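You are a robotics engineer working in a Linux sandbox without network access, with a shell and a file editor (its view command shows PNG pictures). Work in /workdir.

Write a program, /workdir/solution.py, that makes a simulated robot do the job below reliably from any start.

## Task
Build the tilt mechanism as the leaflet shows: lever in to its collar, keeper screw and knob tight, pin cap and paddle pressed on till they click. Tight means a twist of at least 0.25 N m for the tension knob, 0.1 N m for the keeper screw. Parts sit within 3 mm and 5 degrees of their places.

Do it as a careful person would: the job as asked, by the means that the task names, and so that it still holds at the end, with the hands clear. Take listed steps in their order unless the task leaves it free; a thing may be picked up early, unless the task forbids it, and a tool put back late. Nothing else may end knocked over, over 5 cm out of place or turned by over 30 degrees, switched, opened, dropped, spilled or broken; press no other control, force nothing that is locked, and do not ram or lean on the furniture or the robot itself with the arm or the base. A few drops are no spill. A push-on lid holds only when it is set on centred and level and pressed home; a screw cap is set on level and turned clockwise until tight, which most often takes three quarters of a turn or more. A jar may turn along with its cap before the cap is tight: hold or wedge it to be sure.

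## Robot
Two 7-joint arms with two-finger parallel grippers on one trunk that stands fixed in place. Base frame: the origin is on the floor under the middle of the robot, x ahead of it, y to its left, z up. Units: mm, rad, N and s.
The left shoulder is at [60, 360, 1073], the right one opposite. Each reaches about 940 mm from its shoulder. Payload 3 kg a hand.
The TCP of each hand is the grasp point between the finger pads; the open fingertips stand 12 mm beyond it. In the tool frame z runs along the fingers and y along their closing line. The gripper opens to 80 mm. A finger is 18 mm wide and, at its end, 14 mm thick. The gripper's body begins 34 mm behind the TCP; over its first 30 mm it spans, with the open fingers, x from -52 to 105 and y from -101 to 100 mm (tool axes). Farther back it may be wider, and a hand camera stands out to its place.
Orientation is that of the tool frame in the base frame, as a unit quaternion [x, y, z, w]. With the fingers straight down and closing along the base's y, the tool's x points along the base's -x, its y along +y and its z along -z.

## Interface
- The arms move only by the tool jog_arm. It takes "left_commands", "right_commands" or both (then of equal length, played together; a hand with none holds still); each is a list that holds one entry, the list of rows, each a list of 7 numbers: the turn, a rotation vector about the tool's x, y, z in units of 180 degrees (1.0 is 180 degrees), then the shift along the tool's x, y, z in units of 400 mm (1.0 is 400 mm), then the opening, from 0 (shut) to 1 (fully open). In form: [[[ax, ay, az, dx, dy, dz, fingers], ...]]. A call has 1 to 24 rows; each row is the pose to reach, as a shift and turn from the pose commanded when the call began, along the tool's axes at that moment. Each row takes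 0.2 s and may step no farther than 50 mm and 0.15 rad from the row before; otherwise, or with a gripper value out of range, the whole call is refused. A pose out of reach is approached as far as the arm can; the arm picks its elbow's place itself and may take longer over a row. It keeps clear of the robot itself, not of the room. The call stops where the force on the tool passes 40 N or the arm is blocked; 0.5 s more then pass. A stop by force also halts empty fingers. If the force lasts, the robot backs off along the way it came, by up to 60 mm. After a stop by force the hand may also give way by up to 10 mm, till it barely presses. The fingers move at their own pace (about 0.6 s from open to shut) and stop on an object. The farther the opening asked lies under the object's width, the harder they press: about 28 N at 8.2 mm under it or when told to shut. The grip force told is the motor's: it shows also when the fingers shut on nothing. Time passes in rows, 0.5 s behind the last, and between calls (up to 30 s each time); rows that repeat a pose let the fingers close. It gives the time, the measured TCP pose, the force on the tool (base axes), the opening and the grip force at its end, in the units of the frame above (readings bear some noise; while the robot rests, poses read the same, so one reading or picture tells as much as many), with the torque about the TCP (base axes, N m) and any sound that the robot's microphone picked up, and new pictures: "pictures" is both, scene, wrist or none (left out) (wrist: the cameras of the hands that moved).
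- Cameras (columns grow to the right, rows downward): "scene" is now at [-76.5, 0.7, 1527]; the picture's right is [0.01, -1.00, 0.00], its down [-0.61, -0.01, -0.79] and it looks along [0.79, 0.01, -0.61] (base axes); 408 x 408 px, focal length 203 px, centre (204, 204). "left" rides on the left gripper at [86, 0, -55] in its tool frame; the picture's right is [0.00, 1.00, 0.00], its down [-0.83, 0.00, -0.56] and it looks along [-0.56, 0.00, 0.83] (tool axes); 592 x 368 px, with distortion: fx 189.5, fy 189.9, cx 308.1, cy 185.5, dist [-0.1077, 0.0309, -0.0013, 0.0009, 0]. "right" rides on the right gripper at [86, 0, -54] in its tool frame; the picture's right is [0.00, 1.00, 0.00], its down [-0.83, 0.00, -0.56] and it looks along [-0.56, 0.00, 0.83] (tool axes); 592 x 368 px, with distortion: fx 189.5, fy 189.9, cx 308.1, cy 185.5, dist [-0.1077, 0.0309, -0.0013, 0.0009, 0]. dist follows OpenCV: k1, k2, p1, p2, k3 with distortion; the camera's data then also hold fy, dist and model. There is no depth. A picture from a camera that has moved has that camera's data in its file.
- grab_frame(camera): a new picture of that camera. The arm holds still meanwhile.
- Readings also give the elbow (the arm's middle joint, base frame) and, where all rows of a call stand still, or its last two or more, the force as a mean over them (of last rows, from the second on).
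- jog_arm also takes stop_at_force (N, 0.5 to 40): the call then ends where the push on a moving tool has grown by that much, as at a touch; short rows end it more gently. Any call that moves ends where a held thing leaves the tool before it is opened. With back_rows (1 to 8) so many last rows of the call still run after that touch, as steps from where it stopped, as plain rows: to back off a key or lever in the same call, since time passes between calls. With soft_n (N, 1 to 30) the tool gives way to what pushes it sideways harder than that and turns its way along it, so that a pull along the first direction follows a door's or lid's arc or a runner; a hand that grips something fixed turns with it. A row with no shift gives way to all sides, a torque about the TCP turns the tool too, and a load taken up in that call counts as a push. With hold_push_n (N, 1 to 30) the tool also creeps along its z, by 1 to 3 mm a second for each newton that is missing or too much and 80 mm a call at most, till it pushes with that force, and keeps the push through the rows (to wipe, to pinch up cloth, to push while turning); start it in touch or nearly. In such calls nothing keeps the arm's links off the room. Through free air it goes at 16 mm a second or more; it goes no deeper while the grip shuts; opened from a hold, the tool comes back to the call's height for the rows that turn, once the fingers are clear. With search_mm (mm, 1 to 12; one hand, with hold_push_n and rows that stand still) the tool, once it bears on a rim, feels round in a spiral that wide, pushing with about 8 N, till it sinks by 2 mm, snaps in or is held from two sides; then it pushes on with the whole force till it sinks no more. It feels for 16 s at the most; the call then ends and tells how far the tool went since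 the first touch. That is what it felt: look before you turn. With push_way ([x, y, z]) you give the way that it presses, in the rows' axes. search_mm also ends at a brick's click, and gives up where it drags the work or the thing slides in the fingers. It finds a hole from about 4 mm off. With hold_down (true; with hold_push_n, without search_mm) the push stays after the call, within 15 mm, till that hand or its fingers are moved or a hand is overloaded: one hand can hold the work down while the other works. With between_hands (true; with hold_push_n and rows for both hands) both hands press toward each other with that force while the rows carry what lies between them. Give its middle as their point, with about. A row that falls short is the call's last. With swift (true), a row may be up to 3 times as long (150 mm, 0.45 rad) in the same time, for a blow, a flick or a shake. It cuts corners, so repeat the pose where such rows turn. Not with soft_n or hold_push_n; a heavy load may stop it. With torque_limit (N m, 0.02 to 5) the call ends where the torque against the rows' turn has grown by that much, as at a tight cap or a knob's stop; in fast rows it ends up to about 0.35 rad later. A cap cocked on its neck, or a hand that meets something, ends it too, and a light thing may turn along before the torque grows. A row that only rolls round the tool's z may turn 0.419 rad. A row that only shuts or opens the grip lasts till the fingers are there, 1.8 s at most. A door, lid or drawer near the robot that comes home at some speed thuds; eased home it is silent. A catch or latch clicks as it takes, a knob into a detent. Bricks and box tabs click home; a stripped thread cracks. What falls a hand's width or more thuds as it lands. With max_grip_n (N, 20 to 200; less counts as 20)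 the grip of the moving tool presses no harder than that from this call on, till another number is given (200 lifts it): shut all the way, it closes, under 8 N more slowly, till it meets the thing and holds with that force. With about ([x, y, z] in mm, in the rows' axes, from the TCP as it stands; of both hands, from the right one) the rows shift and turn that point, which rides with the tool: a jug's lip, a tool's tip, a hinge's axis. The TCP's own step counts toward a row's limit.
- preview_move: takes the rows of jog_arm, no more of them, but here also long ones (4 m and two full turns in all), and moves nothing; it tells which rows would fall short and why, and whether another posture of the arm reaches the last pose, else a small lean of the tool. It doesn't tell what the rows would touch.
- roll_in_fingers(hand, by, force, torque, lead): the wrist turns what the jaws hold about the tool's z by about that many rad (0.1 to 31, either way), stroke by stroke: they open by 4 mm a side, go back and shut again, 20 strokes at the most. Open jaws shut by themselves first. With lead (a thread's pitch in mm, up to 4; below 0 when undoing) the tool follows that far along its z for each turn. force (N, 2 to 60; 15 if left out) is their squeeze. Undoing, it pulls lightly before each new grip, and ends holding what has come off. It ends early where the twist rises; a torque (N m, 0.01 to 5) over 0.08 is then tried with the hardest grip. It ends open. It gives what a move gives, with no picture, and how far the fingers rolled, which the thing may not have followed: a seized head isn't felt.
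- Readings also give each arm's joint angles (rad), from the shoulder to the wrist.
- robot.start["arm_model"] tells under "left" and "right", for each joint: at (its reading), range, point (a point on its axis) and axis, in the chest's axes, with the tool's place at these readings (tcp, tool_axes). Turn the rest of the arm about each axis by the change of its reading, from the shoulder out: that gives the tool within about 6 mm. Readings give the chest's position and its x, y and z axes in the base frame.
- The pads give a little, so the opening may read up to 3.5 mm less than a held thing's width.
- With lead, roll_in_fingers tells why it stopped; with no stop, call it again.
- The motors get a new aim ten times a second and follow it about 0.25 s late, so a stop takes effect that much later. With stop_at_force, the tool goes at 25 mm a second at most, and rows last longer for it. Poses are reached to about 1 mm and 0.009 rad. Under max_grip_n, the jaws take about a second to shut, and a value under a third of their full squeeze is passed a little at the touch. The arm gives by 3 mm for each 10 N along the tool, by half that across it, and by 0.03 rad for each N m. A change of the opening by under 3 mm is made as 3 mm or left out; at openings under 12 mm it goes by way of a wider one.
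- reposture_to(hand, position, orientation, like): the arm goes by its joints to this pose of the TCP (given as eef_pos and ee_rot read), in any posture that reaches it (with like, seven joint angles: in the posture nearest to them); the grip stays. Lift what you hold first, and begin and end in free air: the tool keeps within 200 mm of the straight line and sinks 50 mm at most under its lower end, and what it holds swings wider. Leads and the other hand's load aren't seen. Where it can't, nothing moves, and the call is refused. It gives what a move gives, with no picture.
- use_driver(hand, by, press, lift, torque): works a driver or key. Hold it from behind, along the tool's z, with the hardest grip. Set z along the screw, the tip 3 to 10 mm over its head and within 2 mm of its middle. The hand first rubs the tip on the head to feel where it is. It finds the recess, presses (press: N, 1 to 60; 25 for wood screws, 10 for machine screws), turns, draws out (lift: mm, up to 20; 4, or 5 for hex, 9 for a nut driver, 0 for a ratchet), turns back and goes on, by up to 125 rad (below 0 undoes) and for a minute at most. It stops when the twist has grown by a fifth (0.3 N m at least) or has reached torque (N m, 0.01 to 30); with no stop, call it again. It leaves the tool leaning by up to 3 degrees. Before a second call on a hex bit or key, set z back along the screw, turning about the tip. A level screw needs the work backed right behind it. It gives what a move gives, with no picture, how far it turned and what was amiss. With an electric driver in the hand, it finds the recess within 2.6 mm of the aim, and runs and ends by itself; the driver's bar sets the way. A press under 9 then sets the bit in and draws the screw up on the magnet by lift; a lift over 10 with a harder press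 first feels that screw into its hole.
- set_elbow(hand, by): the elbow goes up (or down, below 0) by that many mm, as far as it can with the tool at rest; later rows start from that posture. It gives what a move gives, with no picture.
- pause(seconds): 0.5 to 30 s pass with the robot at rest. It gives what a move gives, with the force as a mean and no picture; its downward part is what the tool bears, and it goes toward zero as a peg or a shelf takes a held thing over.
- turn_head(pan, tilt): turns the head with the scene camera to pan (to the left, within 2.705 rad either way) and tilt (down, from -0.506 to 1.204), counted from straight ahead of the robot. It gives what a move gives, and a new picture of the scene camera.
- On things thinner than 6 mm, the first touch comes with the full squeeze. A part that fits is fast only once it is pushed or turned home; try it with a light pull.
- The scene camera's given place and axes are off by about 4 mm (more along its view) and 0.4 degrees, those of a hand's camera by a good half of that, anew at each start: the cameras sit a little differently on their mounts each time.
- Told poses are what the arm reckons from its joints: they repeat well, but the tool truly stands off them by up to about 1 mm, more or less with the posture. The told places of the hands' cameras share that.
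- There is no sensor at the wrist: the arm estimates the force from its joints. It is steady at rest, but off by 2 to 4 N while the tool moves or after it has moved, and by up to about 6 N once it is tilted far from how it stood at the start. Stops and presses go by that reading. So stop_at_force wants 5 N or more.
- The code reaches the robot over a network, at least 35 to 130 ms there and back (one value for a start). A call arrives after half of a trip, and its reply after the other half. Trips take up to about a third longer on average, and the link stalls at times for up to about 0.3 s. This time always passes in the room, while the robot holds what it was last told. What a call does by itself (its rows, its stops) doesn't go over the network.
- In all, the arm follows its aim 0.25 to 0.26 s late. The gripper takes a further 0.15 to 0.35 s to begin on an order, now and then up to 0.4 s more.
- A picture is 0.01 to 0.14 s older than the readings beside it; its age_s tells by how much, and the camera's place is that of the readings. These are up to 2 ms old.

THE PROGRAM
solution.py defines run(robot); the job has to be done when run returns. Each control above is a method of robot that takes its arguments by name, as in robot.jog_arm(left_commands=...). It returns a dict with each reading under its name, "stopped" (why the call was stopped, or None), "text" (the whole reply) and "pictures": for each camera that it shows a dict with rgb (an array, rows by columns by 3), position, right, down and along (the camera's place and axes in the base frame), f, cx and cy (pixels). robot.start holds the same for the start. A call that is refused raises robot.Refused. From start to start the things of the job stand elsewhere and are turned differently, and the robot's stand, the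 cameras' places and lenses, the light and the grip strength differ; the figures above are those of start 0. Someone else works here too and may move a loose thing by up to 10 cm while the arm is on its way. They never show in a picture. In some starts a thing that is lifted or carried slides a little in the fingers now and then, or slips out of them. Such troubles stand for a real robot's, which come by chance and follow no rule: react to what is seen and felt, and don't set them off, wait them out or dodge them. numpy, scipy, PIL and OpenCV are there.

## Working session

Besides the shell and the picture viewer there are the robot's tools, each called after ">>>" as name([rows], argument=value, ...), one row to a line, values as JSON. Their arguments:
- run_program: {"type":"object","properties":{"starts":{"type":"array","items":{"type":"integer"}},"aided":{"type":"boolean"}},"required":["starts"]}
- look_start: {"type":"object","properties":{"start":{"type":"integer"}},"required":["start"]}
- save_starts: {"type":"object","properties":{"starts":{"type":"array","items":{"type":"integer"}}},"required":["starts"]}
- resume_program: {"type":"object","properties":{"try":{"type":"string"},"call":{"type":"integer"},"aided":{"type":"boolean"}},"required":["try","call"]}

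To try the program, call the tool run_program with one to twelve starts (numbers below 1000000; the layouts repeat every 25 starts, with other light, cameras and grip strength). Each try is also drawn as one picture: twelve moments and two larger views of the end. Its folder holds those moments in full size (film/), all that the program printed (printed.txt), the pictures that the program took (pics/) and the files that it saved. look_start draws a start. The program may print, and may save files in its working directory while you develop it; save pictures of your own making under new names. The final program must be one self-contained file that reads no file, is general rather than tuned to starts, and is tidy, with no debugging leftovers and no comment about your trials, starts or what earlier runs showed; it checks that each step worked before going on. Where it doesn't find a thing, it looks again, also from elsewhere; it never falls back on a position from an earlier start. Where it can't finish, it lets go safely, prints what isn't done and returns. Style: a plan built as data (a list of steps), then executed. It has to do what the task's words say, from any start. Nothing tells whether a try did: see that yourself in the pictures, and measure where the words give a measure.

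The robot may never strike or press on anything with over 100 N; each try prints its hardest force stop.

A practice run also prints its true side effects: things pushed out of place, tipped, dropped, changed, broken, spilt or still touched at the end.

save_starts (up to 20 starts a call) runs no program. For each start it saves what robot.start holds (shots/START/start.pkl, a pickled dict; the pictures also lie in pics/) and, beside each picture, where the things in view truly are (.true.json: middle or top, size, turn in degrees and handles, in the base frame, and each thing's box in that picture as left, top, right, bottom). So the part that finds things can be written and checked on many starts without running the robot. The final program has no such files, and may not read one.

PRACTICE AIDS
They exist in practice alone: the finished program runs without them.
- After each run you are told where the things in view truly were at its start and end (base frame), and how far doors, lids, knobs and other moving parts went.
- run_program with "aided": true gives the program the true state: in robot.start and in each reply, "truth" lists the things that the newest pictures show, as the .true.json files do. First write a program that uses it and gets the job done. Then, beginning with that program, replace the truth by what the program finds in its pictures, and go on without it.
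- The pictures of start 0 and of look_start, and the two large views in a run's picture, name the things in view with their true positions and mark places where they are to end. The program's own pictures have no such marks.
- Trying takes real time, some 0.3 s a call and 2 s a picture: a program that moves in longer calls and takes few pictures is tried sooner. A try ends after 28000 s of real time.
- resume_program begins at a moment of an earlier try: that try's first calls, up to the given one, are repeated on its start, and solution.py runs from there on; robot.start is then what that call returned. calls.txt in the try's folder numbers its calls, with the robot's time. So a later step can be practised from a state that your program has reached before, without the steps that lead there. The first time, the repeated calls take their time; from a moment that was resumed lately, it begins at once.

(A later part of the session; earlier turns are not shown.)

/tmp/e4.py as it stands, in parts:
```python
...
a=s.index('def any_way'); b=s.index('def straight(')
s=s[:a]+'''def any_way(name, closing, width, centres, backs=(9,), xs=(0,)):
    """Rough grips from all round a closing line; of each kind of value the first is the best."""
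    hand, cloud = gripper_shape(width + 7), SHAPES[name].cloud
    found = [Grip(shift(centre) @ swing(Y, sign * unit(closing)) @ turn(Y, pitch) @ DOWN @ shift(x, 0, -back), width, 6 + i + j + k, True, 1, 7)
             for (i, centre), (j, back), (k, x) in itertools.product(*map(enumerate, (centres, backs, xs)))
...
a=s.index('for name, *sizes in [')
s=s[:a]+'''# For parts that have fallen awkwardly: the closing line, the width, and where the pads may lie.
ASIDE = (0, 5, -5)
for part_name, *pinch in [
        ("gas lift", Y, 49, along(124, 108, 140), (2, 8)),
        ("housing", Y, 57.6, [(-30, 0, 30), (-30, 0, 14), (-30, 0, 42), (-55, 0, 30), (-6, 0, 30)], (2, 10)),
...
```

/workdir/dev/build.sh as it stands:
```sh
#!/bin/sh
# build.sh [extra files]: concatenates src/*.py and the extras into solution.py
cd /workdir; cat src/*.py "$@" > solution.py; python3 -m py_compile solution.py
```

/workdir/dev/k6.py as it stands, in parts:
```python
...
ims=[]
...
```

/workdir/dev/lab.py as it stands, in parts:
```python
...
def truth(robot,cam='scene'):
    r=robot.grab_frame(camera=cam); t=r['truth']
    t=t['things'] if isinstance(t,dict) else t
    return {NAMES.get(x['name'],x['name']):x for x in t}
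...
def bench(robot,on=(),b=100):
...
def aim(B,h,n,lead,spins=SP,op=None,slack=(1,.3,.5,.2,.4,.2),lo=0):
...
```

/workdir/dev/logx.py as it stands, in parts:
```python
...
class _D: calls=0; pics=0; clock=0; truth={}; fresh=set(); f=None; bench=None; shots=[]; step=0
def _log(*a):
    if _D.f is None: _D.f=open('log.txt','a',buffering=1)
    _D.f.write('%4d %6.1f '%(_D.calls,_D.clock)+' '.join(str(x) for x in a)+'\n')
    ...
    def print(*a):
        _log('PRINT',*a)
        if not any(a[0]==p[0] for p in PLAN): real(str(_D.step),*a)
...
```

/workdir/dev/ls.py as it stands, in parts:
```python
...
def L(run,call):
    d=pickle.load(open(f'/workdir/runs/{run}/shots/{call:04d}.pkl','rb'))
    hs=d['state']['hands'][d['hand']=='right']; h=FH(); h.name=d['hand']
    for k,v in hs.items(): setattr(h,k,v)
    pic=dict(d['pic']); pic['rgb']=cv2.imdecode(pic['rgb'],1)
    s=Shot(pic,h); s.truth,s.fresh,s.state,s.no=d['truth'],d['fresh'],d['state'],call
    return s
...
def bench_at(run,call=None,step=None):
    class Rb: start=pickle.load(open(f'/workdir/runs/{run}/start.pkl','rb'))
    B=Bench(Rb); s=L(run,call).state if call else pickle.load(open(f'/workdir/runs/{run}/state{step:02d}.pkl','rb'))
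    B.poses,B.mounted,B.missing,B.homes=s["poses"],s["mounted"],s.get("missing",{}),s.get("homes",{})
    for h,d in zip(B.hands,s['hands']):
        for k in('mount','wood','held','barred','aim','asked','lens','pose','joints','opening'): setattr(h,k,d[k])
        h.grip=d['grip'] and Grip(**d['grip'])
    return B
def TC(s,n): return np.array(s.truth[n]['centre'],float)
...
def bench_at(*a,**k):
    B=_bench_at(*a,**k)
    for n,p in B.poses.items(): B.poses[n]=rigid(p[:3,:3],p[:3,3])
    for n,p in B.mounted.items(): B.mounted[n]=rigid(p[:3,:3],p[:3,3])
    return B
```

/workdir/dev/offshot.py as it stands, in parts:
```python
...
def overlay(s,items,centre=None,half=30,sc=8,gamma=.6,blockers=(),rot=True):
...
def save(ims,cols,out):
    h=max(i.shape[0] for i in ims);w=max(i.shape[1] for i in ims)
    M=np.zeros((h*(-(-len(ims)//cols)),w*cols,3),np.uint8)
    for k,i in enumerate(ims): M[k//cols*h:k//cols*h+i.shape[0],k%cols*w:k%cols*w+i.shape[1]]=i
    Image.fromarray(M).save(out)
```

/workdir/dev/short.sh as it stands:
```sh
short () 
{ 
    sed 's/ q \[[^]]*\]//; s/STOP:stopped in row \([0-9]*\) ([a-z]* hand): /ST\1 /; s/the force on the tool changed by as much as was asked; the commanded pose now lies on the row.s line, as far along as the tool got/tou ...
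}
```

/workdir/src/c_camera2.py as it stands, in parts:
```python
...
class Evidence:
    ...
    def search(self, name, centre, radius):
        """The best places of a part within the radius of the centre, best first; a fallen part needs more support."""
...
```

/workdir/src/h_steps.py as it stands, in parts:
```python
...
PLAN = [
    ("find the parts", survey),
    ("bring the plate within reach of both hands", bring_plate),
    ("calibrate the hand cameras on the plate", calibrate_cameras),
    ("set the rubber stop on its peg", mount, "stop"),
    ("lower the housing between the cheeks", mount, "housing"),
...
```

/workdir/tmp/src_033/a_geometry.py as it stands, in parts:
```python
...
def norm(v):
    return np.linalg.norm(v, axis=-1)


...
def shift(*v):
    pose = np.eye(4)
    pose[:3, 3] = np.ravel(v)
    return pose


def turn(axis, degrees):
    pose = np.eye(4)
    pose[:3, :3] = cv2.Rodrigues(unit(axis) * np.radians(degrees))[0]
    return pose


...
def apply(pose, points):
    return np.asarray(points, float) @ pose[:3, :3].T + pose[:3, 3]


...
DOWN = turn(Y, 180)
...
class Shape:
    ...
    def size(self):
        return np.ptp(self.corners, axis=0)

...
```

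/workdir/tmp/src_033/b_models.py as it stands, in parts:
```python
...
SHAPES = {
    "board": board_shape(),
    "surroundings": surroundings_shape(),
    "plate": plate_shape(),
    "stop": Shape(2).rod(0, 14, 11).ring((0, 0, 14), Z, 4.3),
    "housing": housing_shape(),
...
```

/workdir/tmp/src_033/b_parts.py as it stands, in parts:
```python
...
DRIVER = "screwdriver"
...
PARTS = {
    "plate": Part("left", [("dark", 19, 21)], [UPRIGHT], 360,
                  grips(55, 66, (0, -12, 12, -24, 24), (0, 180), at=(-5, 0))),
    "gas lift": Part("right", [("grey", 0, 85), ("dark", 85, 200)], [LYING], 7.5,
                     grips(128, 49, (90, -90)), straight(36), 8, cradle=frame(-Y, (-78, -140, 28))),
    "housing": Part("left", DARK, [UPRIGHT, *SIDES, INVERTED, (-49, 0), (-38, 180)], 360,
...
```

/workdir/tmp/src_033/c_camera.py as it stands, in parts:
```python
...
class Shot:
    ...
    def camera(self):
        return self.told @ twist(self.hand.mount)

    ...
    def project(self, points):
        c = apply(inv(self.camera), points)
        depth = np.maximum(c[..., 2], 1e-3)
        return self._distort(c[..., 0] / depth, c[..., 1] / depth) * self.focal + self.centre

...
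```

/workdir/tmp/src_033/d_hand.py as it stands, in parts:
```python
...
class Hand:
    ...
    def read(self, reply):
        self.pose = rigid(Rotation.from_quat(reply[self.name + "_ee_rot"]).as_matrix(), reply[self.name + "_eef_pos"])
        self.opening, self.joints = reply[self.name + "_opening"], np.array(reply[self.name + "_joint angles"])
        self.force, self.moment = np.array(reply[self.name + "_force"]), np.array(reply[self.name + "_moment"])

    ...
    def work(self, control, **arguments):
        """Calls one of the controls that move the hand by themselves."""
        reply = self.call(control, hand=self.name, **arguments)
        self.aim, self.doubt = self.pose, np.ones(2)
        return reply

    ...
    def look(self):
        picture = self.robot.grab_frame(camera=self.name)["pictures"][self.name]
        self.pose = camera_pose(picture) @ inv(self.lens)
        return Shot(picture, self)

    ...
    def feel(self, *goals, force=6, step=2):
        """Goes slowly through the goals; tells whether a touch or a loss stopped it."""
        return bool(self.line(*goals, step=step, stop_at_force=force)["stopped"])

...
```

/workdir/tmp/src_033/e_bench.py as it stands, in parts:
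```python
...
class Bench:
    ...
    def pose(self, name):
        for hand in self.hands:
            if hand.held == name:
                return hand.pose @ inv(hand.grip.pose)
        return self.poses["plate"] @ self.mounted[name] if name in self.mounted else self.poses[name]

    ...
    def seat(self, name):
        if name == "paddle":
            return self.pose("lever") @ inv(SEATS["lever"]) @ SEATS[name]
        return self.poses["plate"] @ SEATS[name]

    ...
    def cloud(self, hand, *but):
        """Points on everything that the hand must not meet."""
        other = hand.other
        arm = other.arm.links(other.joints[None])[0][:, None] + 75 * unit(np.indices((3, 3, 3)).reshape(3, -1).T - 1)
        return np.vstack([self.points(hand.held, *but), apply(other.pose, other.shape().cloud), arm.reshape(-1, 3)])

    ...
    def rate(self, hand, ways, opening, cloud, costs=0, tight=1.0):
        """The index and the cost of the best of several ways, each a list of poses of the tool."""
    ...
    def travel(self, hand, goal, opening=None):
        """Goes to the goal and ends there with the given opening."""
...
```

```bash
cd /workdir && cat dev/offshot.py | sed -n '/def overlay/,$p'; sed -n '/^def find_tip/,/^$/p' src/c_camera2.py; sed -n '/^def find_tip/,$p' src/c_camera2.py | tail -25; cat > /tmp/t1.py <<'EOF'
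exec(open('/workdir/dev/ls.py').read())
import re
rows=[]
for run in sorted(glob.glob('/workdir/runs/03[238]_*')):
    run=run.split('/')[-1]
    try: lines=open(f'/workdir/runs/{run}/log.txt').read().splitlines()
    except: continue
    last=None; prev=False
    for l in lines:
        if 'LOOK drive_screw>take_aim' in l: last=int(l.split()[0]); prev=False
        if 'l use_' in l and not prev:
            prev=True
            s=L(run,last); B=bench_at(run,last); t=re.search(r"turned: ([\d.]+)",l)[1]
            tip=B.pose(DRIVER)[:3,3]; sc=TC(s,'screw'); d=s.truth['screwdriver']; h=np.array(d['handles'][0]); 
            hand=B.left
            head=B.seat('screw')[:3,3]
            print(run,last,'NR' if 'no recess' in l else 'SO' if 'slid off' in l else '  ',t,'head est-true',np.round(head-sc,1)[:2],'handle est-true',np.round(apply(B.pose(DRIVER),(0,0,159))-h,1),'ctr',np.round(apply(B.pose(DRIVER),(0,0,102))-d['centre'],1),'sctilt',s.truth['screw']['tilt'],'z',sc[2],'toolx',np.round(hand.aim[:2,0],1),'q7 %.1f'%hand.joints[6])
EOF
python3 /tmp/t1.py
```

```text
def overlay(s,items,centre=None,half=30,sc=8,gamma=.6,blockers=(),rot=True):
    if centre is None: x0=y0=0; H,W=s.rgb.shape[:2]
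    else:
        c=s.project(np.array([centre],float))[0]; x0,y0=int(c[0])-half,int(c[1])-half; H=W=2*half
    M=np.array([[sc,0,-(x0-.5)*sc-.5],[0,sc,-(y0-.5)*sc-.5]],float)
    im=cv2.warpAffine((255*(s.rgb/255)**gamma).astype(np.uint8),M,(int(W*sc),int(H*sc)),flags=cv2.INTER_CUBIC)
    for k,(sh,p) in enumerate(items):
        _,px,_=s.outline(sh,p,blockers)
        for q in np.clip(np.nan_to_num(px@M[:,:2].T+M[:,2]),-9999,9999): cv2.circle(im,(int(round(q[0])),int(round(q[1]))),1 if sc>3 else 0,[(0,255,0),(255,0,255),(0,255,255),(255,255,0)][k%4],-1)
    return im[::-1,::-1].copy() if rot else im
def save(ims,cols,out):
    h=max(i.shape[0] for i in ims);w=max(i.shape[1] for i in ims)
    M=np.zeros((h*(-(-len(ims)//cols)),w*cols,3),np.uint8)
    for k,i in enumerate(ims): M[k//cols*h:k//cols*h+i.shape[0],k%cols*w:k%cols*w+i.shape[1]]=i
    Image.fromarray(M).save(out)
def find_tip(shot, length):
    """The tip of the held screwdriver in the tool's frame, or None: the dark spot in which its shiny shaft ends."""
    tone = shot.smooth.mean(2)
    dark = cv2.GaussianBlur(np.log((cv2.medianBlur(np.uint8(tone), 15) + np.float32(15.5)) / (tone + 15)), (0, 0), 0.6)
    tips = np.array(list(itertools.product(np.arange(-25, 25, 0.25), np.arange(-15, 15, 0.25), [length])))
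    at = lambda share, side=0: shot.sample(dark, shot.project(apply(shot.tool, tips * share + side * Y)), cv2.INTER_CUBIC)
    shaft = np.mean([np.minimum(at(share), 0.08) for share in np.arange(0.7, 0.96, 0.03)], 0)
    merit = at(0.99) + shaft - np.maximum(at(1.06), 0) - (at(0.99, 4.5) + at(0.99, -4.5)) / 2
    return tips[merit.argmax()] if merit.max() > 0.17 else None

def find_tip(shot, length):
    """The tip of the held screwdriver in the tool's frame, or None: the dark spot in which its shiny shaft ends."""
    tone = shot.smooth.mean(2)
    dark = cv2.GaussianBlur(np.log((cv2.medianBlur(np.uint8(tone), 15) + np.float32(15.5)) / (tone + 15)), (0, 0), 0.6)
    tips = np.array(list(itertools.product(np.arange(-25, 25, 0.25), np.arange(-15, 15, 0.25), [length])))
    at = lambda share, side=0: shot.sample(dark, shot.project(apply(shot.tool, tips * share + side * Y)), cv2.INTER_CUBIC)
    shaft = np.mean([np.minimum(at(share), 0.08) for share in np.arange(0.7, 0.96, 0.03)], 0)
    merit = at(0.99) + shaft - np.maximum(at(1.06), 0) - (at(0.99, 4.5) + at(0.99, -4.5)) / 2
    return tips[merit.argmax()] if merit.max() > 0.17 else None


def find_board(shots):
    xy = cells((450, -750), (1070, 850))
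    ground = np.dstack([xy, np.full(xy.shape[:2], BOARD)])
    wood = Evidence(shots).agreement("wood", ground)
    best = cv2.blur(wood, (int(900 / CELL), int(350 / CELL)), borderType=cv2.BORDER_CONSTANT).argmax()
    pose = shift(ground.reshape(-1, 3)[best])
    return fit(SHAPES["board"], pose, shots, (8, 8, 0, 0, 0, 2), (8, 6, 4, 3, 2, 1.5), axes=pose)
032_start13 492 NR 0.0 head est-true [-1.4  0.9] handle est-true [ 0.4  0.8 13.1] ctr [ 4.6  3.8 13.1] sctilt 0 z 810.0 toolx [-0.8  0.5] q7 0.0
032_start16 436    13.579 head est-true [-0.7 -0. ] handle est-true [ 0.  -0.2  0.3] ctr [ 1.6  3.2 -0.7] sctilt 0 z 810.0 toolx [-0.8  0.6] q7 -0.0
032_start17 449    16.738 head est-true [-0.4 -0.7] handle est-true [ 0.9 -1.1  0.2] ctr [ 3.   3.4 -0.8] sctilt 0 z 810.0 toolx [-0.8  0.5] q7 0.0
032_start18 569 NR 2.094 head est-true [-0.6  0.7] handle est-true [-0.3  0.7  0.4] ctr [ 1.5  4.4 -0.5] sctilt 0 z 810.0 toolx [-0.9  0.5] q7 -0.0
032_start19 541    6.336 head est-true [-1.  -0.5] handle est-true [ 1.5 -0.3 -0. ] ctr [ 2.1  3.2 -0. ] sctilt 0 z 810.0 toolx [-0.9  0.4] q7 0.0
032_start2 406    9.46 head est-true [-0.7  1. ] handle est-true [ 0.6 -0.1  0.7] ctr [ 1.1  4.  -0.3] sctilt 0 z 810.0 toolx [-0.9  0.4] q7 0.0
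032_start4 508 NR 0.0 head est-true [-0.7 -0.2] handle est-true [ 1.  -0.3 -0. ] ctr [ 1.6  3.6 -1. ] sctilt 0 z 810.0 toolx [-0.9  0.4] q7 -0.0
032_start5 462    11.205 head est-true [-0.4  0.9] handle est-true [0.1 1.2 0.4] ctr [ 2.1  4.3 -0.6] sctilt 0 z 810.0 toolx [-0.8  0.5] q7 0.0
033_start11 750    13.073 head est-true [0.5 0.3] handle est-true [0.4 0.3 0.3] ctr [-1.4 -3.7 -0.7] sctilt 0 z 810.0 toolx [-0.8  0.5] q7 0.0
033_start14 811 NR 0.0 head est-true [ 0.  -1.8] handle est-true [-1.1  0.4  0.7] ctr [ 1.6  2.8 -0.2] sctilt 0 z 810.0 toolx [-0.8  0.5] q7 0.0
033_start14 845    12.287 head est-true [ 0.5 -1.8] handle est-true [-1.1  0.6  0.2] ctr [ 1.6  3.3 -0.7] sctilt 0 z 810.0 toolx [-0.8  0.5] q7 0.0
033_start18 682    16.877 head est-true [-0.7  0.9] handle est-true [-0.9  1.5 -0.5] ctr [ 2.4 -1.1 -0.5] sctilt 0 z 810.0 toolx [-0.8  0.5] q7 0.0
038_start25 447    10.891 head est-true [ 0.1 -0.2] handle est-true [ 1.1 -0.5  0.2] ctr [3.1 3.1 0.2] sctilt 0 z 810.0 toolx [-0.9  0.5] q7 0.0
038_start26 431    10.926 head est-true [-0.4  0.1] handle est-true [ 0.1  0.1 -0.2] ctr [ 1.3  3.5 -0.2] sctilt 0 z 810.0 toolx [-0.9  0.3] q7 0.1
038_start27 471 NR 2.094 head est-true [-1.6  0.5] handle est-true [ 0.2 -0.1  0.5] ctr [ 1.2  3.4 -0.5] sctilt 0 z 810.0 toolx [-0.9  0.4] q7 -0.0
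038_start27 506 NR 0.0 head est-true [-0.6 -0.1] handle est-true [ 0.4 -0.4  0.5] ctr [ 2.   3.1 -0.4] sctilt 0 z 810.0 toolx [-0.9  0.4] q7 -0.0
038_start27 618 NR 0.0 head est-true [-1.7  0.1] handle est-true [ 1.5 -0.3  0.5] ctr [ 4.1 -2.1 -0.5] sctilt 0 z 810.0 toolx [-0.9  0.4] q7 -0.0
038_start27 638    6.336 head est-true [-1.2 -0.3] handle est-true [ 1.1 -0.6  0.7] ctr [ 3.4 -2.6 -0.3] sctilt 0 z 809.0 toolx [-0.9  0.4] q7 0.0
038_start28 448 NR 0.0 head est-true [-1.6 -0.4] handle est-true [-0.6 -0.7 -0.2] ctr [ 1.6  3.  -0.2] sctilt 0 z 810.0 toolx [-0.8  0.6] q7 -0.0
038_start28 468 NR 0.0 head est-true [-1.4 -0.7] handle est-true [-0.5 -0.   0.2] ctr [ 1.9  3.  -0.7] sctilt 0 z 810.0 toolx [-0.8  0.6] q7 -0.0
038_start28 487    11.414 head est-true [-1.5 -0.4] handle est-true [-0.3 -0.3 -0.1] ctr [ 1.8  2.8 -1.1] sctilt 0 z 809.0 toolx [-0.8  0.6] q7 0.0
038_start28 509    9.634 head est-true [-0.9 -0.6] handle est-true [ 0.1 -0.2  0.1] ctr [ 2.   3.  -0.9] sctilt 0 z 806.0 toolx [-0.8  0.6] q7 0.0
038_start28 538 SO 0.908 head est-true [-1.7  0. ] handle est-true [ 0.1 -0.6 -0.3] ctr [ 1.2  2.4 -0.3] sctilt 0 z 805.0 toolx [-0.8  0.6] q7 0.0
038_start30 456    17.61 head est-true [-0.5  0.1] handle est-true [0.3 0.3 0.1] ctr [2.2 3.5 0.1] sctilt 0 z 810.0 toolx [-0.8  0.5] q7 0.0
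038_start31 460 NR 0.0 head est-true [-0.4  0.6] handle est-true [0.4 0.5 0.3] ctr [ 2.2  3.6 -0.7] sctilt 0 z 810.0 toolx [-0.9  0.4] q7 0.1
038_start31 480    11.484 head est-true [-0.3  0.3] handle est-true [ 0.1 -0.2  0. ] ctr [1.6 3.5 0. ] sctilt 0 z 810.0 toolx [-0.9  0.4] q7 0.1
038_start32 506    16.738 head est-true [-0.2  0.4] handle est-true [ 0.6 -0.5  0.6] ctr [ 2.   3.  -0.4] sctilt 0 z 810.0 toolx [-0.8  0.5] q7 0.0
038_start33 492    6.318 head est-true [-0.4  0.4] handle est-true [-0.3 -0.8 -0.1] ctr [ 1.2  3.5 -0.1] sctilt 0 z 810.0 toolx [-0.9  0.4] q7 -0.0
038_start34 478    8.43 head est-true [ 0.3 -0.1] handle est-true [0.1 0.1 0.8] ctr [ 2.   3.2 -0.2] sctilt 0 z 810.0 toolx [-0.9  0.4] q7 0.1
038_start35 633    17.593 head est-true [-0.2  0.3] handle est-true [-0.8 -0.1 -0.3] ctr [ 1.4  3.8 -0.2] sctilt 0 z 810.0 toolx [-0.8  0.5] q7 0.0
038_start36 483    16.738 head est-true [0.2 0.6] handle est-true [-0.9  1.8  0.4] ctr [ 2.   4.5 -0.6] sctilt 0 z 810.0 toolx [-0.8  0.5] q7 0.0
```

```bash
cd /workdir && cat dev/res.py; sed -n '120,$p' dev/logx.py; ls dev; cat src/b_models.py | sed -n '1,123p' | grep -n -i -E -A4 "screw|keeper" | head -70
```

```text
"""res.py RUN CALL: prepares tmp/cfg.json to resume from the picture taken at CALL"""
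import sys,pickle,json
run,call=sys.argv[1],int(sys.argv[2])
s=pickle.load(open(f'/workdir/runs/{run}/shots/{call:04d}.pkl','rb'))['state']
pickle.dump(s,open('/workdir/tmp/st.pkl','wb'))
json.dump({'state':'/workdir/tmp/st.pkl','start':f'/workdir/runs/{run}/start.pkl'},open('/workdir/tmp/cfg.json','w'))
print('step',s['step'],'calls',s['calls'])
    _binit(B,robot); _D.bench=B
    for x in robot.start.get('truth') or []: _D.truth[_NAMES.get(x['name'],x['name'])]=x
    if 'state' in _CFG:
        s=pickle.load(open(_CFG['state'],'rb')); _D.calls=s['calls']; _D.truth=s['truth']
        B.poses,B.mounted,B.missing,B.homes=s["poses"],s["mounted"],s.get("missing",{}),s.get("homes",{}); B.screw_tight=s.get("screw_tight",False); B.watcher=s['watcher'] and getattr(B,s['watcher'])
        for h,d in zip(B.hands,s['hands']):
            for k in('mount','wood','held','sounds','barred','aim','asked','lens','doubt'): setattr(h,k,d[k])
            h.move=d['move'] and Move(0,h,h.held,Grip(**d['move'][0]),d['move'][1],None)
            h.grip=d['grip'] and Grip(**d['grip'])
Bench.__init__=_binit2
_run=run
def run(robot):
    global print
    real=print
    def print(*a):
        _log('PRINT',*a)
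        if not any(a[0]==p[0] for p in PLAN): real(str(_D.step),*a)
    if 'state' in _CFG:
        k=pickle.load(open(_CFG['state'],'rb'))['step']
        PLAN[:k]=[('skip',lambda b:None)]*k
    try: _run(robot)
    except SystemExit: real('until')
    except Exception:
        _log('CRASH',traceback.format_exc()); real('CRASH',traceback.format_exc()[-400:])
    _log('END cpu %.0f'%time.process_time())
base.py
build.sh
camlib.py
col1.py
conf.py
d1.py
d2.py
drop.py
dry.py
dry2.py
dryall.sh
ev_knob.py
ev_plate.py
exp1.py
exp10.py
exp11.py
exp12.py
exp2.py
exp3.py
exp4.py
exp5.py
exp6.py
exp7.py
exp8.py
exp9.py
explib.py
fitlib.py
k1.py
k2.py
k3.py
k4.py
k5.py
k6.py
kin.py
lab.py
lab_cap.py
lab_cap2.py
lg.sh
logx.py
ls.py
m_fing.py
m_parts.py
m_plate.py
mc.py
mont.py
off.py
offshot.py
res.py
rests.py
s1.py
s10.py
s11.py
s12.py
s13.py
s2.py
s3.py
s4.py
s5.py
s6.py
s7.py
s8.py
s9.py
short.sh
slips.py
sr.py
sr2.py
surv.py
t1.py
t2.py
t3.py
t4.py
t5.py
t6.py
t7.py
t8.py
table.py
tipdata.py
tr.py
view.py
17:    return s.box((-87.3, -63.4), (-57.6, -33.3), (20.5, 55.7)).ring((*SCREW_HOLE, 55.7), Z, 2.7)
18-
19-
20-def housing_shape():
21-    s = Shape(3).box((-75, 8.4), (-28.8, 28.8), (0, 50.7)).box((8.4, 74.8), (-24.4, 24.4), (0, 3.6))
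--
28:def keeper_shape():
29-    s = Shape(2).box((-26.2, -0.9), (-7.6, 7.6), (18, 40.3)).box((-0.9, 25.9), (-7.6, 7.6), (18, 20.5))
30-    s.box((-26.2, -18.5), (-7.6, 7.6), (0, 18)).box((-9.2, -0.9), (-7.6, 7.6), (0, 18))
31-    return s.ring((15.9, 0, 20.5), Z, 3)
32-
--
80:PIVOT, LEVER_HOLE, SCREW_HOLE = (5.8, 43), (-46.2, 52), (-75.3, -45.5)
81-
82-# Round parts have their z along their axis and their origin at the end that goes in first.
83-SHAPES = {
84-    "board": board_shape(),
--
96:    "keeper": keeper_shape(),
97:    "screw": Shape(1).turned((0, 2.35), (11.7, 2.35), (11.7, 4.8), (14.5, 4.8), (15.6, 3.7)),
98-    "paddle": paddle_shape(),
99-    "gas lift": Shape(4).turned((0, 12), (25, 13.9), (85, 13.9), (85, 24.4), (200, 24.4)),
100:    "screwdriver": Shape(3).turned((0, 1.2), (4, 2.3), (103.5, 2.3), (103.5, 10.3), (107.5, 12.7), (126.5, 12.5), (152, 16),
101-                                   (195.5, 16.8), (204, 10)).ring((0, 0, 126.5), Z, 12.6).ring((0, 0, 191.5), Z, 16.8),
102-}
103-
104:SHAPES["screwdriver"].corners[:, 0] *= 0.8  # its handle is flatter than it is wide
105-
106-SEATS = {
107-    "stop": shift(PEG, 0, 21),
108-    "housing": shift(14.8, 0, 21),
--
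116:    "keeper": shift(SCREW_HOLE[0] + 15.9, SCREW_HOLE[1], 37.7) @ turn(Z, 180),
117:    "screw": shift(*SCREW_HOLE, 46.5),
118-    "paddle": frame(-Y, (LEVER_HOLE[0], -157.3, LEVER_HOLE[1])),
119-    "gas lift": shift(14.8 + SOCKET, 0, 72),
120-}
121-
```

```bash
cd /workdir && cat src/e_bench.py
```

```text
# ---------------------------------------------------------------- the bench: where things are, and the ways between them

class Bench:
    """What is known of the table, and motions that keep clear of it."""

    def __init__(self, robot):
        self.hands = self.left, self.right = Hand(robot, "left"), Hand(robot, "right")
        self.left.other, self.right.other = self.right, self.left
        self.poses = {}  # the board and the loose things
        self.mounted = {}  # the parts on the plate, in its frame
        self.missing = {}  # where parts that are being looked for were last; the hands still keep clear of there
        self.rivals = {}  # other places at which the survey saw something like a part
        self.watcher = None  # the hand that last measured the plate
        self.homes = {}  # where things lay before they were first taken
        self.screw_tight = False

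    @property
    def board(self):
        return self.poses["board"]

    def hand_for(self, name):
        if name == DRIVER and name in self.poses and self.middle(name)[1] > self.board[1, 3] + 60:
            return self.left
        return getattr(self, PARTS[name].hand)

    def pose(self, name):
        for hand in self.hands:
            if hand.held == name:
                return hand.pose @ inv(hand.grip.pose)
        return self.poses["plate"] @ self.mounted[name] if name in self.mounted else self.poses[name]

    def middle(self, name):
        return apply(self.pose(name), SHAPES[name].middle)

    def seat(self, name):
        if name == "paddle":
            return self.pose("lever") @ inv(SEATS["lever"]) @ SEATS[name]
        return self.poses["plate"] @ SEATS[name]

    def things(self, *but):
        names = [*self.poses, *self.mounted, *(hand.held for hand in self.hands if hand.held)]
        return [(SHAPES[name], self.pose(name)) for name in names if name not in but]

    def points(self, *but):
        ghosts = [(SHAPES[name], pose) for name, pose in self.missing.items()]
        return np.vstack([apply(pose, shape.cloud) for shape, pose in self.things(*but) + ghosts])

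    def cloud(self, hand, *but):
        """Points on everything that the hand must not meet."""
        other = hand.other
        arm = other.arm.links(other.joints[None])[0][:, None] + 75 * unit(np.indices((3, 3, 3)).reshape(3, -1).T - 1)
        return np.vstack([self.points(hand.held, *but), apply(other.pose, other.shape().cloud), arm.reshape(-1, 3)])

    def headroom(self, shape, pose):
        corners = apply(pose, shape.corners)
        return (corners[:, 2] - floor(self.board, corners, 1.5)).min()

    def room(self, hand, tool, cloud):
        """The room around a hand and its load."""
        bodies = [(hand.shape(), tool)] + ([(SHAPES[hand.held], tool @ inv(hand.grip.pose))] if hand.held else [])
        return min(min(gap(*body, cloud), self.headroom(*body)) for body in bodies)

    def rate(self, hand, ways, opening, cloud, costs=0, tight=1.0):
        """The index and the cost of the best of several ways, each a list of poses of the tool."""
        shape, best, least = hand.shape(min(opening, 80)), None, np.inf
        costs = np.zeros(len(ways)) + costs
        open_ways = [i for i, way in enumerate(ways) if all(self.headroom(shape, tool) > 0.3 for tool in way)]
        if not open_ways:
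            return best, least
        strain, joints = hand.arm.strain([ways[i][end] for end in (0, -1) for i in open_ways])
        costs = costs[open_ways] + strain.reshape(2, -1).max(0)
        costs += [3 * sum(apart(tool, pose) < 10 for pose in hand.barred for tool in ways[i]) for i in open_ways]
        links = hand.arm.links(joints[:len(open_ways)])
        for k in np.argsort(costs):
            if costs[k] - 0.3 >= least:
                break
            over = links[k][links[k][:, 0] > 460]
            if (over[:, 2] < BOARD + 75).any() or norm(cloud[::3, None] - links[k][-3:]).min() < 75:
                continue
            gaps = []
            for tool in ways[open_ways[k]]:
                gaps.append(gap(shape, tool, cloud))
                if gaps[-1] < tight:
                    break
            cost = costs[k] + 4 / (min(gaps) + 1) - 0.01 * np.mean(gaps) if min(gaps) >= tight else np.inf
            if cost < least:
                best, least = open_ways[k], cost
        return best, least

    def path(self, hand, start, goal, joints, cloud):
        """Rows that rise as far as is needed to pass over things, and the last joints; None if there is no way."""
        ends = [(pose[:3, 3], self.room(hand, pose, cloud) - 1.5) for pose in (start, goal)]
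        wanted = lambda pose: min(20, *(room + 0.1 * norm(pose[:3, 3] - end) for end, room in ends))
        needed = lambda pose: min(6, *(room + 0.03 * norm(pose[:3, 3] - end) - 1 for end, room in ends))
        raised = lambda pose, z: shift(0, 0, max(z - pose[2, 3], 0)) @ pose
        least = min(start[2, 3], goal[2, 3])
        if not hand.held and norm(goal[:2, 3] - start[:2, 3]) > 60:
            least = max(least, OVERHEAD + 15)
        best, most = None, -np.inf
        for back, z in itertools.product((0, 60), least + np.arange(0, 330, 22)):
            away, near = start @ shift(0, 0, -back), goal @ shift(0, 0, -back)
            across, last = hand.sweep(raised(away, z), raised(near, z), joints)
            if last is None:
                continue
            poses = hand.route([away, raised(away, z)], 20, start=start) + across + hand.route([near, goal], 20, start=across[-1])
            spare = np.inf
            for pose in poses:
                room = self.room(hand, pose, cloud)
                spare = min(spare, room - wanted(pose)) if room >= needed(pose) else -np.inf
                if spare <= most + 1:
                    break
            else:
                best, most = (poses, last), spare
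            if most >= -1:
                break
        return best

    def follow(self, hand, poses, cloud):
        """Runs through rows: quickly in the open, and slowly and by feel where they near something."""
        low = lambda pose: apply(pose, hand.shape().corners)[:, 2].min() < OVERHEAD
        rooms = [self.room(hand, pose, cloud) for pose in [hand.aim, *poses]]
        close = [min(before, after) < 18 or (low(b) and b[2, 3] < a[2, 3] - 1)
                 for before, after, a, b in zip(rooms, rooms[1:], [hand.aim, *poses], poses)]
        for careful, run in itertools.groupby(zip(close, poses), key=lambda pair: pair[0]):
            rows = [pose for _, pose in run]
            reply = hand.rows(rows, **({"stop_at_force": min(11 + 0.7 * norm(hand.force), 26)} if careful else {}))
            if reply["stopped"] or hand.short_of(rows[-1]):
                hand.barred.append(poses[-1])
                raise Trouble(f"the {hand.name} hand did not get through: {reply['stopped'] or 'out of reach'}")

    def journey(self, hand, goal, cloud):
        """The rows to the goal, if need be by way of a step aside or of an easy posture."""
        direct = self.path(hand, hand.aim, goal, hand.joints, cloud)
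        if direct:
            return direct[0]
        easy = [shift(620, self.board[1, 3] + 260 * hand.side, 1000) @ turn(Z, roll) @ DOWN for roll in (0, 90, -90)]
        for via in [shift(step) @ hand.aim for step in (-100 * X, 100 * Z)] + easy:
            first = self.path(hand, hand.aim, via, hand.joints, cloud)
            second = first and self.path(hand, via, goal, first[1], cloud)
            if second:
                return first[0] + second[0]
        hand.barred.append(goal)
        raise Trouble(f"the {hand.name} hand has no free way")

    def travel(self, hand, goal, opening=None):
        """Goes to the goal and ends there with the given opening."""
        if hand.drift > 1.3 and not hand.held:
            self.park(hand)
        opening, cloud = hand.asked if opening is None else opening, self.cloud(hand)
        hand.fingers(min(hand.asked, opening))
        self.follow(hand, self.journey(hand, goal, cloud), cloud)
        hand.fingers(opening)

    def park(self, hand):
        """Takes a hand out of the way; one that holds the screwdriver stays over the table."""
        goal = shift(720, self.board[1, 3] + 400 * hand.side, 1030) @ DOWN if hand.held else parked(hand)
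        if hand.held in (None, DRIVER) and hand.miss(goal) > 20:
            cloud = self.cloud(hand)
            self.follow(hand, self.journey(hand, goal, cloud), cloud)
        if hand.drift > 0.45 and not hand.held:
            hand.reposture(goal)

    def unwind(self, hand):
        """Gets an arm out of a posture from which it finds no way: straight up, then by its joints to where it parks."""
        height = self.points(hand.held, "surroundings")[:, 2].max() + 170
        hand.feel(shift(0, 0, max(height - hand.aim[2, 3], 0)) @ hand.aim, force=12, step=5)
        if hand.pose[2, 3] > height - 30:
            hand.reposture(shift(250 * bool(hand.held), 0, max(height - parked(hand)[2, 3], 0)) @ parked(hand))


OVERHEAD = BOARD + 86  # no loose thing reaches above this


def parked(hand):
    return shift(470, 420 * hand.side, 1040) @ DOWN


def gap(shape, pose, cloud):
    """The room between a shape and the cloud, up to 40 mm."""
    near = apply(inv(pose), cloud)
    near = near[((near > shape.corners.min(0) - 40) & (near < shape.corners.max(0) + 40)).all(1)]
    return min(shape.distance(near).min(), 40) if len(near) else 40
```

```bash
cd /workdir && python3 dev/res.py 038_start28 448 && cat > dev/lab_drv.py <<'EOF'

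def side_view(bench, hand, target, azimuths):
    tools, costs = [], []
    for azimuth, pitch, out in itertools.product(azimuths, (-60, -75, -45, 60, 75), (30, 45, 60)):
        tool = shift(target) @ turn(Z, azimuth + 180 * (pitch > 0)) @ turn(Y, pitch) @ DOWN @ shift(0, 0, -out)
        tools.append(tool); costs.append(out / 20 + (pitch > 0) * 3)
    best, _ = bench.rate(hand, [[tool] for tool in tools], 60, bench.cloud(hand), costs, 10)
    if best is None:
        _log('no view', azimuths); return None
    bench.travel(hand, tools[best], 60)
    return hand.look()

def lab(bench):
    hand = bench.left
    head = bench.seat("screw") @ shift(0, 0, PARTS["screw"].way[-1][2] + SHAPES["screw"].size[2])
    hand.feel(shift((head - bench.pose(DRIVER))[:3, 3] + 4 * Z) @ hand.aim, step=3)
    hand.look()
    for az in ((0, 15), (45,), (90, 75), (120, 135)):
        side_view(bench, bench.right, head[:3, 3], az)
    side_view(bench, bench.right, head[:3, 3], (45,))
    hand.work("use_driver", by=2.2, press=5, lift=4, torque=0.3)
    bench.right.look()
    hand.look()
    raise SystemExit
PLAN[14] = ('lab', lab)
EOF
sh dev/build.sh dev/logx.py dev/lab_drv.py
```

```text
step 14 calls 448
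```

>>> resume_program(try="038_start28", call=448, aided=true)

```text
start 28: the program ran to its end; ended at 1448 s after 161 calls; force stops 0; side effects: none; picture: runs/039_start28/film.png
truly, at the start (base frame, mm): mechanism plate middle [778.0, 61.0, 790.0], turned 86.0 degrees; rubber stop middle [829.0, 363.0, 756.0], turned 136.0 degrees; rocker housing middle [701.0, 205.0, 787.0], turned -91.0 degrees; pivot pin middle [634.0, 327.0, 763.0], turned 179.0 degrees; tension spring middle [823.0, 274.0, 769.0], turned -175.0 degrees; spring sleeve middle [854.0, 440.0, 767.0], turned 24.0 degrees; spring washer middle [763.0, 328.0, 758.0], turned -91.0 degrees; height lever middle [619.0, -184.0, 763.0], turned 179.0 degrees; lever keeper middle [721.0, -398.0, 769.0], turned -110.0 degrees; short gas lift middle [679.0, -235.0, 777.0], turned -1.0 degrees; pin cap middle [750.0, -346.0, 757.0], turned -91.0 degrees; tension knob middle [617.0, 430.0, 770.0], turned -41.0 degrees; keeper screw middle [552.0, -212.0, 744.0], turned -31.0 degrees; height paddle middle [760.0, -246.0, 757.0], turned 92.0 degrees; mechanism parts board middle [762.0, 3.0, 757.0], turned -91.0 degrees; cross screwdriver middle [832.0, -248.0, 764.0], turned -91.0 degrees
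truly, at the end (base frame, mm): mechanism plate middle [693.0, 60.0, 790.0], turned -101.0 degrees; rocker housing middle [707.0, 57.0, 808.0], turned -101.0 degrees; pivot pin middle [699.0, 60.0, 791.0], turned 169.0 degrees; spring sleeve middle [756.0, 47.0, 792.0], turned -107.0 degrees; spring washer middle [756.0, 47.0, 816.0], turned -111.0 degrees; height lever middle [635.0, 1.0, 799.0], turned 165.0 degrees; lever keeper middle [627.0, 26.0, 808.0], turned -101.0 degrees; short gas lift middle [678.0, -235.0, 777.0], turned -1.0 degrees; pin cap middle [690.0, 17.0, 791.0], turned 172.0 degrees; tension knob middle [757.0, 47.0, 840.0], turned -76.0 degrees; height paddle middle [760.0, -246.0, 757.0], turned 86.0 degrees; mechanism parts board middle [762.0, 3.0, 757.0], turned -91.0 degrees; cross screwdriver middle [834.0, -245.0, 764.0], turned -92.0 degrees
14   trouble: the right hand did not get through: out of reach
14   trouble: the right hand has no free way
14   trouble: the right hand has no free way
14   trouble: the right hand has no free way
14   trouble: the right hand has no free way
18   trouble: the right hand did not get through: out of reach
18   trouble: the right hand has no free way
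18 Not done: lab; put the screwdriver back; press the paddle on; stand the gas lift in the socket; take the hands away
```

```bash
cd /workdir && . dev/short.sh && head -40 runs/039_start28/log.txt | short 240
```

```text
 448    0.0 PRINT skip
 448    0.0 ==== STEP 0 <lambda> cpu 2
 448    0.0 PRINT skip
 448    0.0 ==== STEP 0 <lambda> cpu 2
 448    0.0 PRINT skip
 448    0.0 ==== STEP 0 <lambda> cpu 2
 448    0.0 PRINT skip
 448    0.0 ==== STEP 0 <lambda> cpu 2
 448    0.0 PRINT skip
 448    0.0 ==== STEP 0 <lambda> cpu 2
 448    0.0 PRINT skip
 448    0.0 ==== STEP 0 <lambda> cpu 2
 448    0.0 PRINT skip
 448    0.0 ==== STEP 0 <lambda> cpu 2
 448    0.0 PRINT skip
 448    0.0 ==== STEP 0 <lambda> cpu 2
 448    0.0 PRINT skip
 448    0.0 ==== STEP 0 <lambda> cpu 2
 448    0.0 PRINT skip
 448    0.0 ==== STEP 0 <lambda> cpu 2
 448    0.0 PRINT skip
 448    0.0 ==== STEP 0 <lambda> cpu 2
 448    0.0 PRINT skip
 448    0.0 ==== STEP 0 <lambda> cpu 2
 448    0.0 PRINT skip
 448    0.0 ==== STEP 0 <lambda> cpu 2
 448    0.0 PRINT skip
 448    0.0 ==== STEP 0 <lambda> cpu 2
 448    0.0 PRINT lab
 448    0.0 ==== STEP 14 lab cpu 2
 449 1028.9 l {left: 3, saf: 6} p [611.7, 27.9, 1004.2] z [-0.0, -0.0, -1.0] F [-0.3, -0.6, -1.3] op 29.0   lab>feel
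 450 1028.9 l LOOK lab
 451 1034.3 r {right: 19} p [524.5, -20.0, 889.8] z [0.8, 0.0, -0.6] F [2.0, -3.0, -1.0] op 46.2   lab>side_view>travel>follow
 452 1039.5 r {right: 5, saf: np.float64(13.61916017074176)} p [583.8, 28.9, 833.9] z [0.87, -0.0, -0.5] F [1.6, -2.3, 0.5] op 46.2   lab>side_view>travel>follow
 453 1040.9 r {right: 3} p [583.8, 28.8, 833.8] z [0.87, -0.0, -0.5] F [1.5, -2.3, 0.1] op 60.2   lab>side_view>travel>fingers
 454 1040.9 r LOOK lab>side_view
 455 1042.8 r {right: 1, saf: np.float64(12.923408432964772)} p [566.2, 29.4, 844.6] z [0.87, -0.0, -0.5] F [2.3, -2.8, -0.1] op 60.2   lab>side_view>travel>park>follow
 456 1048.0 r {right: 23} p [468.7, -420.0, 1040.6] z [0.0, 0.0, -1.0] F [0.5, 0.3, 1.2] op 60.2   lab>side_view>travel>park>follow
 457 1051.5 r {right: 13} p [554.7, -84.5, 885.6] z [0.53, 0.53, -0.66] F [-1.0, -0.8, -0.7] op 60.2   lab>side_view>travel>follow
 458 1055.8 r {right: 4, saf: np.float64(12.02161636635285)} p [573.0, -7.7, 848.6] z [0.61, 0.61, -0.5] F [-1.6, -2.2, -1.4] op 60.2   lab>side_view>travel>follow
```

```bash
cd /workdir && . dev/short.sh && grep -v -E "skip|lambda" runs/039_start28/log.txt | sed -n '12,45p' | short 200
```

```text
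 458 1055.8 r {right: 4, saf: np.float64(12.02161636635285)} p [573.0, -7.7, 848.6] z [0.61, 0.61, -0.5] F [-1.6, -2.2, -1.4] op 60.2   lab>side_view>travel>follow
 459 1055.8 r LOOK lab>side_view
 460 1057.7 r {right: 6, saf: np.float64(13.14158819570897)} p [599.0, -8.5, 840.8] z [0.23, 0.84, -0.5] F [-2.0, 0.9, -0.6] op 60.2   lab>side_view>travel>follow
 461 1057.7 r LOOK lab>side_view
 462 1060.4 r {right: 2, saf: np.float64(12.59163438012629)} p [590.4, -41.8, 860.7] z [0.23, 0.84, -0.5] F [-1.9, 0.1, 0.2] op 60.2   lab>side_view>travel>follow
 463 1063.4 r {right: 12} p [637.4, -19.5, 875.2] z [-0.35, 0.62, -0.71] F [-2.5, 1.0, 1.8] op 60.2   lab>side_view>travel>follow
 464 1065.1 r {right: 1, saf: np.float64(13.26717886369823)} p [630.8, -6.9, 860.8] z [-0.35, 0.62, -0.71] F [-1.3, 1.1, 1.7] op 60.2   lab>side_view>travel>follow
 465 1065.1 r LOOK lab>side_view
 466 1066.2 r {right: 9, saf: np.float64(12.684369318172235)} p [628.9, -7.4, 860.7] z [-0.32, 0.63, -0.71] F [-2.1, 1.5, 0.5] op 60.2   lab>side_view>travel>follow
 466 1066.2 TROUBLE the right hand did not get through: out of reach lab>side_view>travel>follow
 466 1066.2 PRINT   trouble: the right hand did not get through: out of reach
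 466 1066.2 PRINT lab
 466 1066.2 ==== STEP -1 resume cpu 4
 467 1068.6 r {right: 2, saf: np.float64(12.840081519933289)} p [613.5, -45.8, 877.3] z [-0.29, 0.58, -0.76] F [-2.6, 2.3, -0.1] op 60.2   resume>return_driver>hand_over>park>follow
 468 1072.9 r {right: 19} p [470.6, -420.6, 1040.1] z [0.0, 0.0, -1.0] F [0.8, 0.9, 0.1] op 60.2   resume>return_driver>hand_over>park>follow
 469 1074.5 r repo {hand: right, position: [470.0, -420.0, 1040.0], like: [-0.1464707795208762, -0.36709547347750504, 0.0011173488599155255, 2.542388607610104, 0.0004888106661976845, 0.966254614911030
 470 1075.8 l {left: 2, saf: np.float64(13.074174534604067)} p [624.7, 25.7, 1009.6] z [0.0, -0.17, -0.98] F [-2.4, -2.6, -1.8] op 29.0   resume>return_driver>hand_over>travel>follow
 471 1078.2 l {left: 9} p [680.3, 15.0, 1028.9] z [0.02, -0.8, -0.6] F [-0.4, -1.6, -2.0] op 29.0   resume>return_driver>hand_over>travel>follow
 472 1078.2 l LOOK resume>return_driver>hand_over
 472 1078.2   FIT check_load screwdriver shots [472] sup 0.58 n 105 moved [0.2, -0.3, 0.5] turned [-0.3, -0.0, 0.0] err[0.0, 2.2, -3.4] tilt 34
 472 1078.2   LOAD screwdriver moved [0.2, -0.6, 1.0] err[0.0, 2.2, -3.4] tilt 34
 473 1079.8 r {right: 3} p [469.8, -420.2, 1040.2] z [0.0, -0.0, -1.0] F [1.2, 0.1, 0.3] op 46.2   resume>return_driver>hand_over>travel>fingers
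 474 1084.2 r {right: 18} p [681.2, -61.5, 1045.9] z [-0.01, 0.81, -0.59] F [-2.3, -0.1, -0.3] op 46.2   resume>return_driver>hand_over>travel>follow
 475 1084.2 r LOOK resume>return_driver>hand_over
 475 1084.2   FIT hand_over screwdriver shots [472, 475] sup 0.54 n 189 moved [-0.0, -0.6, -0.3] turned [0.4, 0.3, -0.3] err[0.5, 1.1, -2.8] tilt 34
 476 1087.0 r {right: 11, saf: 8} p [680.7, -18.1, 1015.1] z [-0.0, 0.81, -0.59] F [-3.4, 1.1, 0.4] op 46.2   resume>return_driver>hand_over>feel
 477 1089.0 r {right: 3} p [680.5, -18.1, 1014.8] z [-0.0, 0.81, -0.59] F [-3.5, 1.1, 0.5] op 32.2   resume>return_driver>hand_over>fingers
 478 1090.6 l {left: 3} p [680.2, 15.4, 1029.3] z [0.01, -0.8, -0.6] F [0.0, -1.9, -2.0] op 45.8   resume>return_driver>hand_over>let_go>fingers
 479 1092.9 l {left: 9, saf: 12} p [679.4, 51.2, 1056.4] z [0.01, -0.8, -0.6] F [-1.0, -2.4, -1.6] op 45.8   resume>return_driver>hand_over>let_go>feel
 480 1094.3 l {left: 4} p [677.8, 91.3, 1086.4] z [0.01, -0.8, -0.6] F [-0.1, -4.3, -3.0] op 45.8   resume>return_driver>hand_over
 481 1097.7 l {left: 14} p [469.8, 420.8, 1040.1] z [0.0, -0.0, -1.0] F [-0.3, -4.0, -0.8] op 45.8   resume>return_driver>hand_over>park>follow
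 482 1100.2 r {right: 8} p [792.5, -151.3, 849.9] z [0.01, 0.5, -0.87] F [-1.6, -0.5, -0.6] op 32.2   resume>return_driver>set_down>approach>travel>follow
 483 1104.4 r {right: 3, saf: np.float64(12.24631456703354)} p [834.4, -201.8, 789.7] z [0.01, 0.36, -0.93] F [0.1, 0.7, 0.1] op 32.2   resume>return_driver>set_down>approach>travel>follow
 484 1104.4 r LOOK resume>return_driver>set_down
```

```bash
cd /workdir && cat > /tmp/t2.py <<'EOF'
exec(open('/workdir/dev/ls.py').read())
run='039_start28'; ims=[]
for c in (450,454,459,461,465):
    s=L(run,c); B=bench_at('038_start28',448)
    head=TC(s,'screw')+(0,0,8)
    half=14 if c==450 else 28
    ims.append(overlay(s,[],head+(0,0,3),half,448//(2*half),0.7,rot=False))
    print(c,np.round(s.project(head[None]),1),np.round(norm(s.camera[:3,3]-head)))
ims.append(cv2.resize(L(run,459).rgb.astype(np.uint8),(448,278)))
save(ims,3,'/workdir/tmp/a.png')
EOF
python3 /tmp/t2.py
```

```text
450 [[310.  135.6]] 257.0
454 [[309.1 218.8]] 121.0
459 [[307.1 191.1]] 144.0
461 [[305.4 204.1]] 132.0
465 [[306.5 190.9]] 142.0
```

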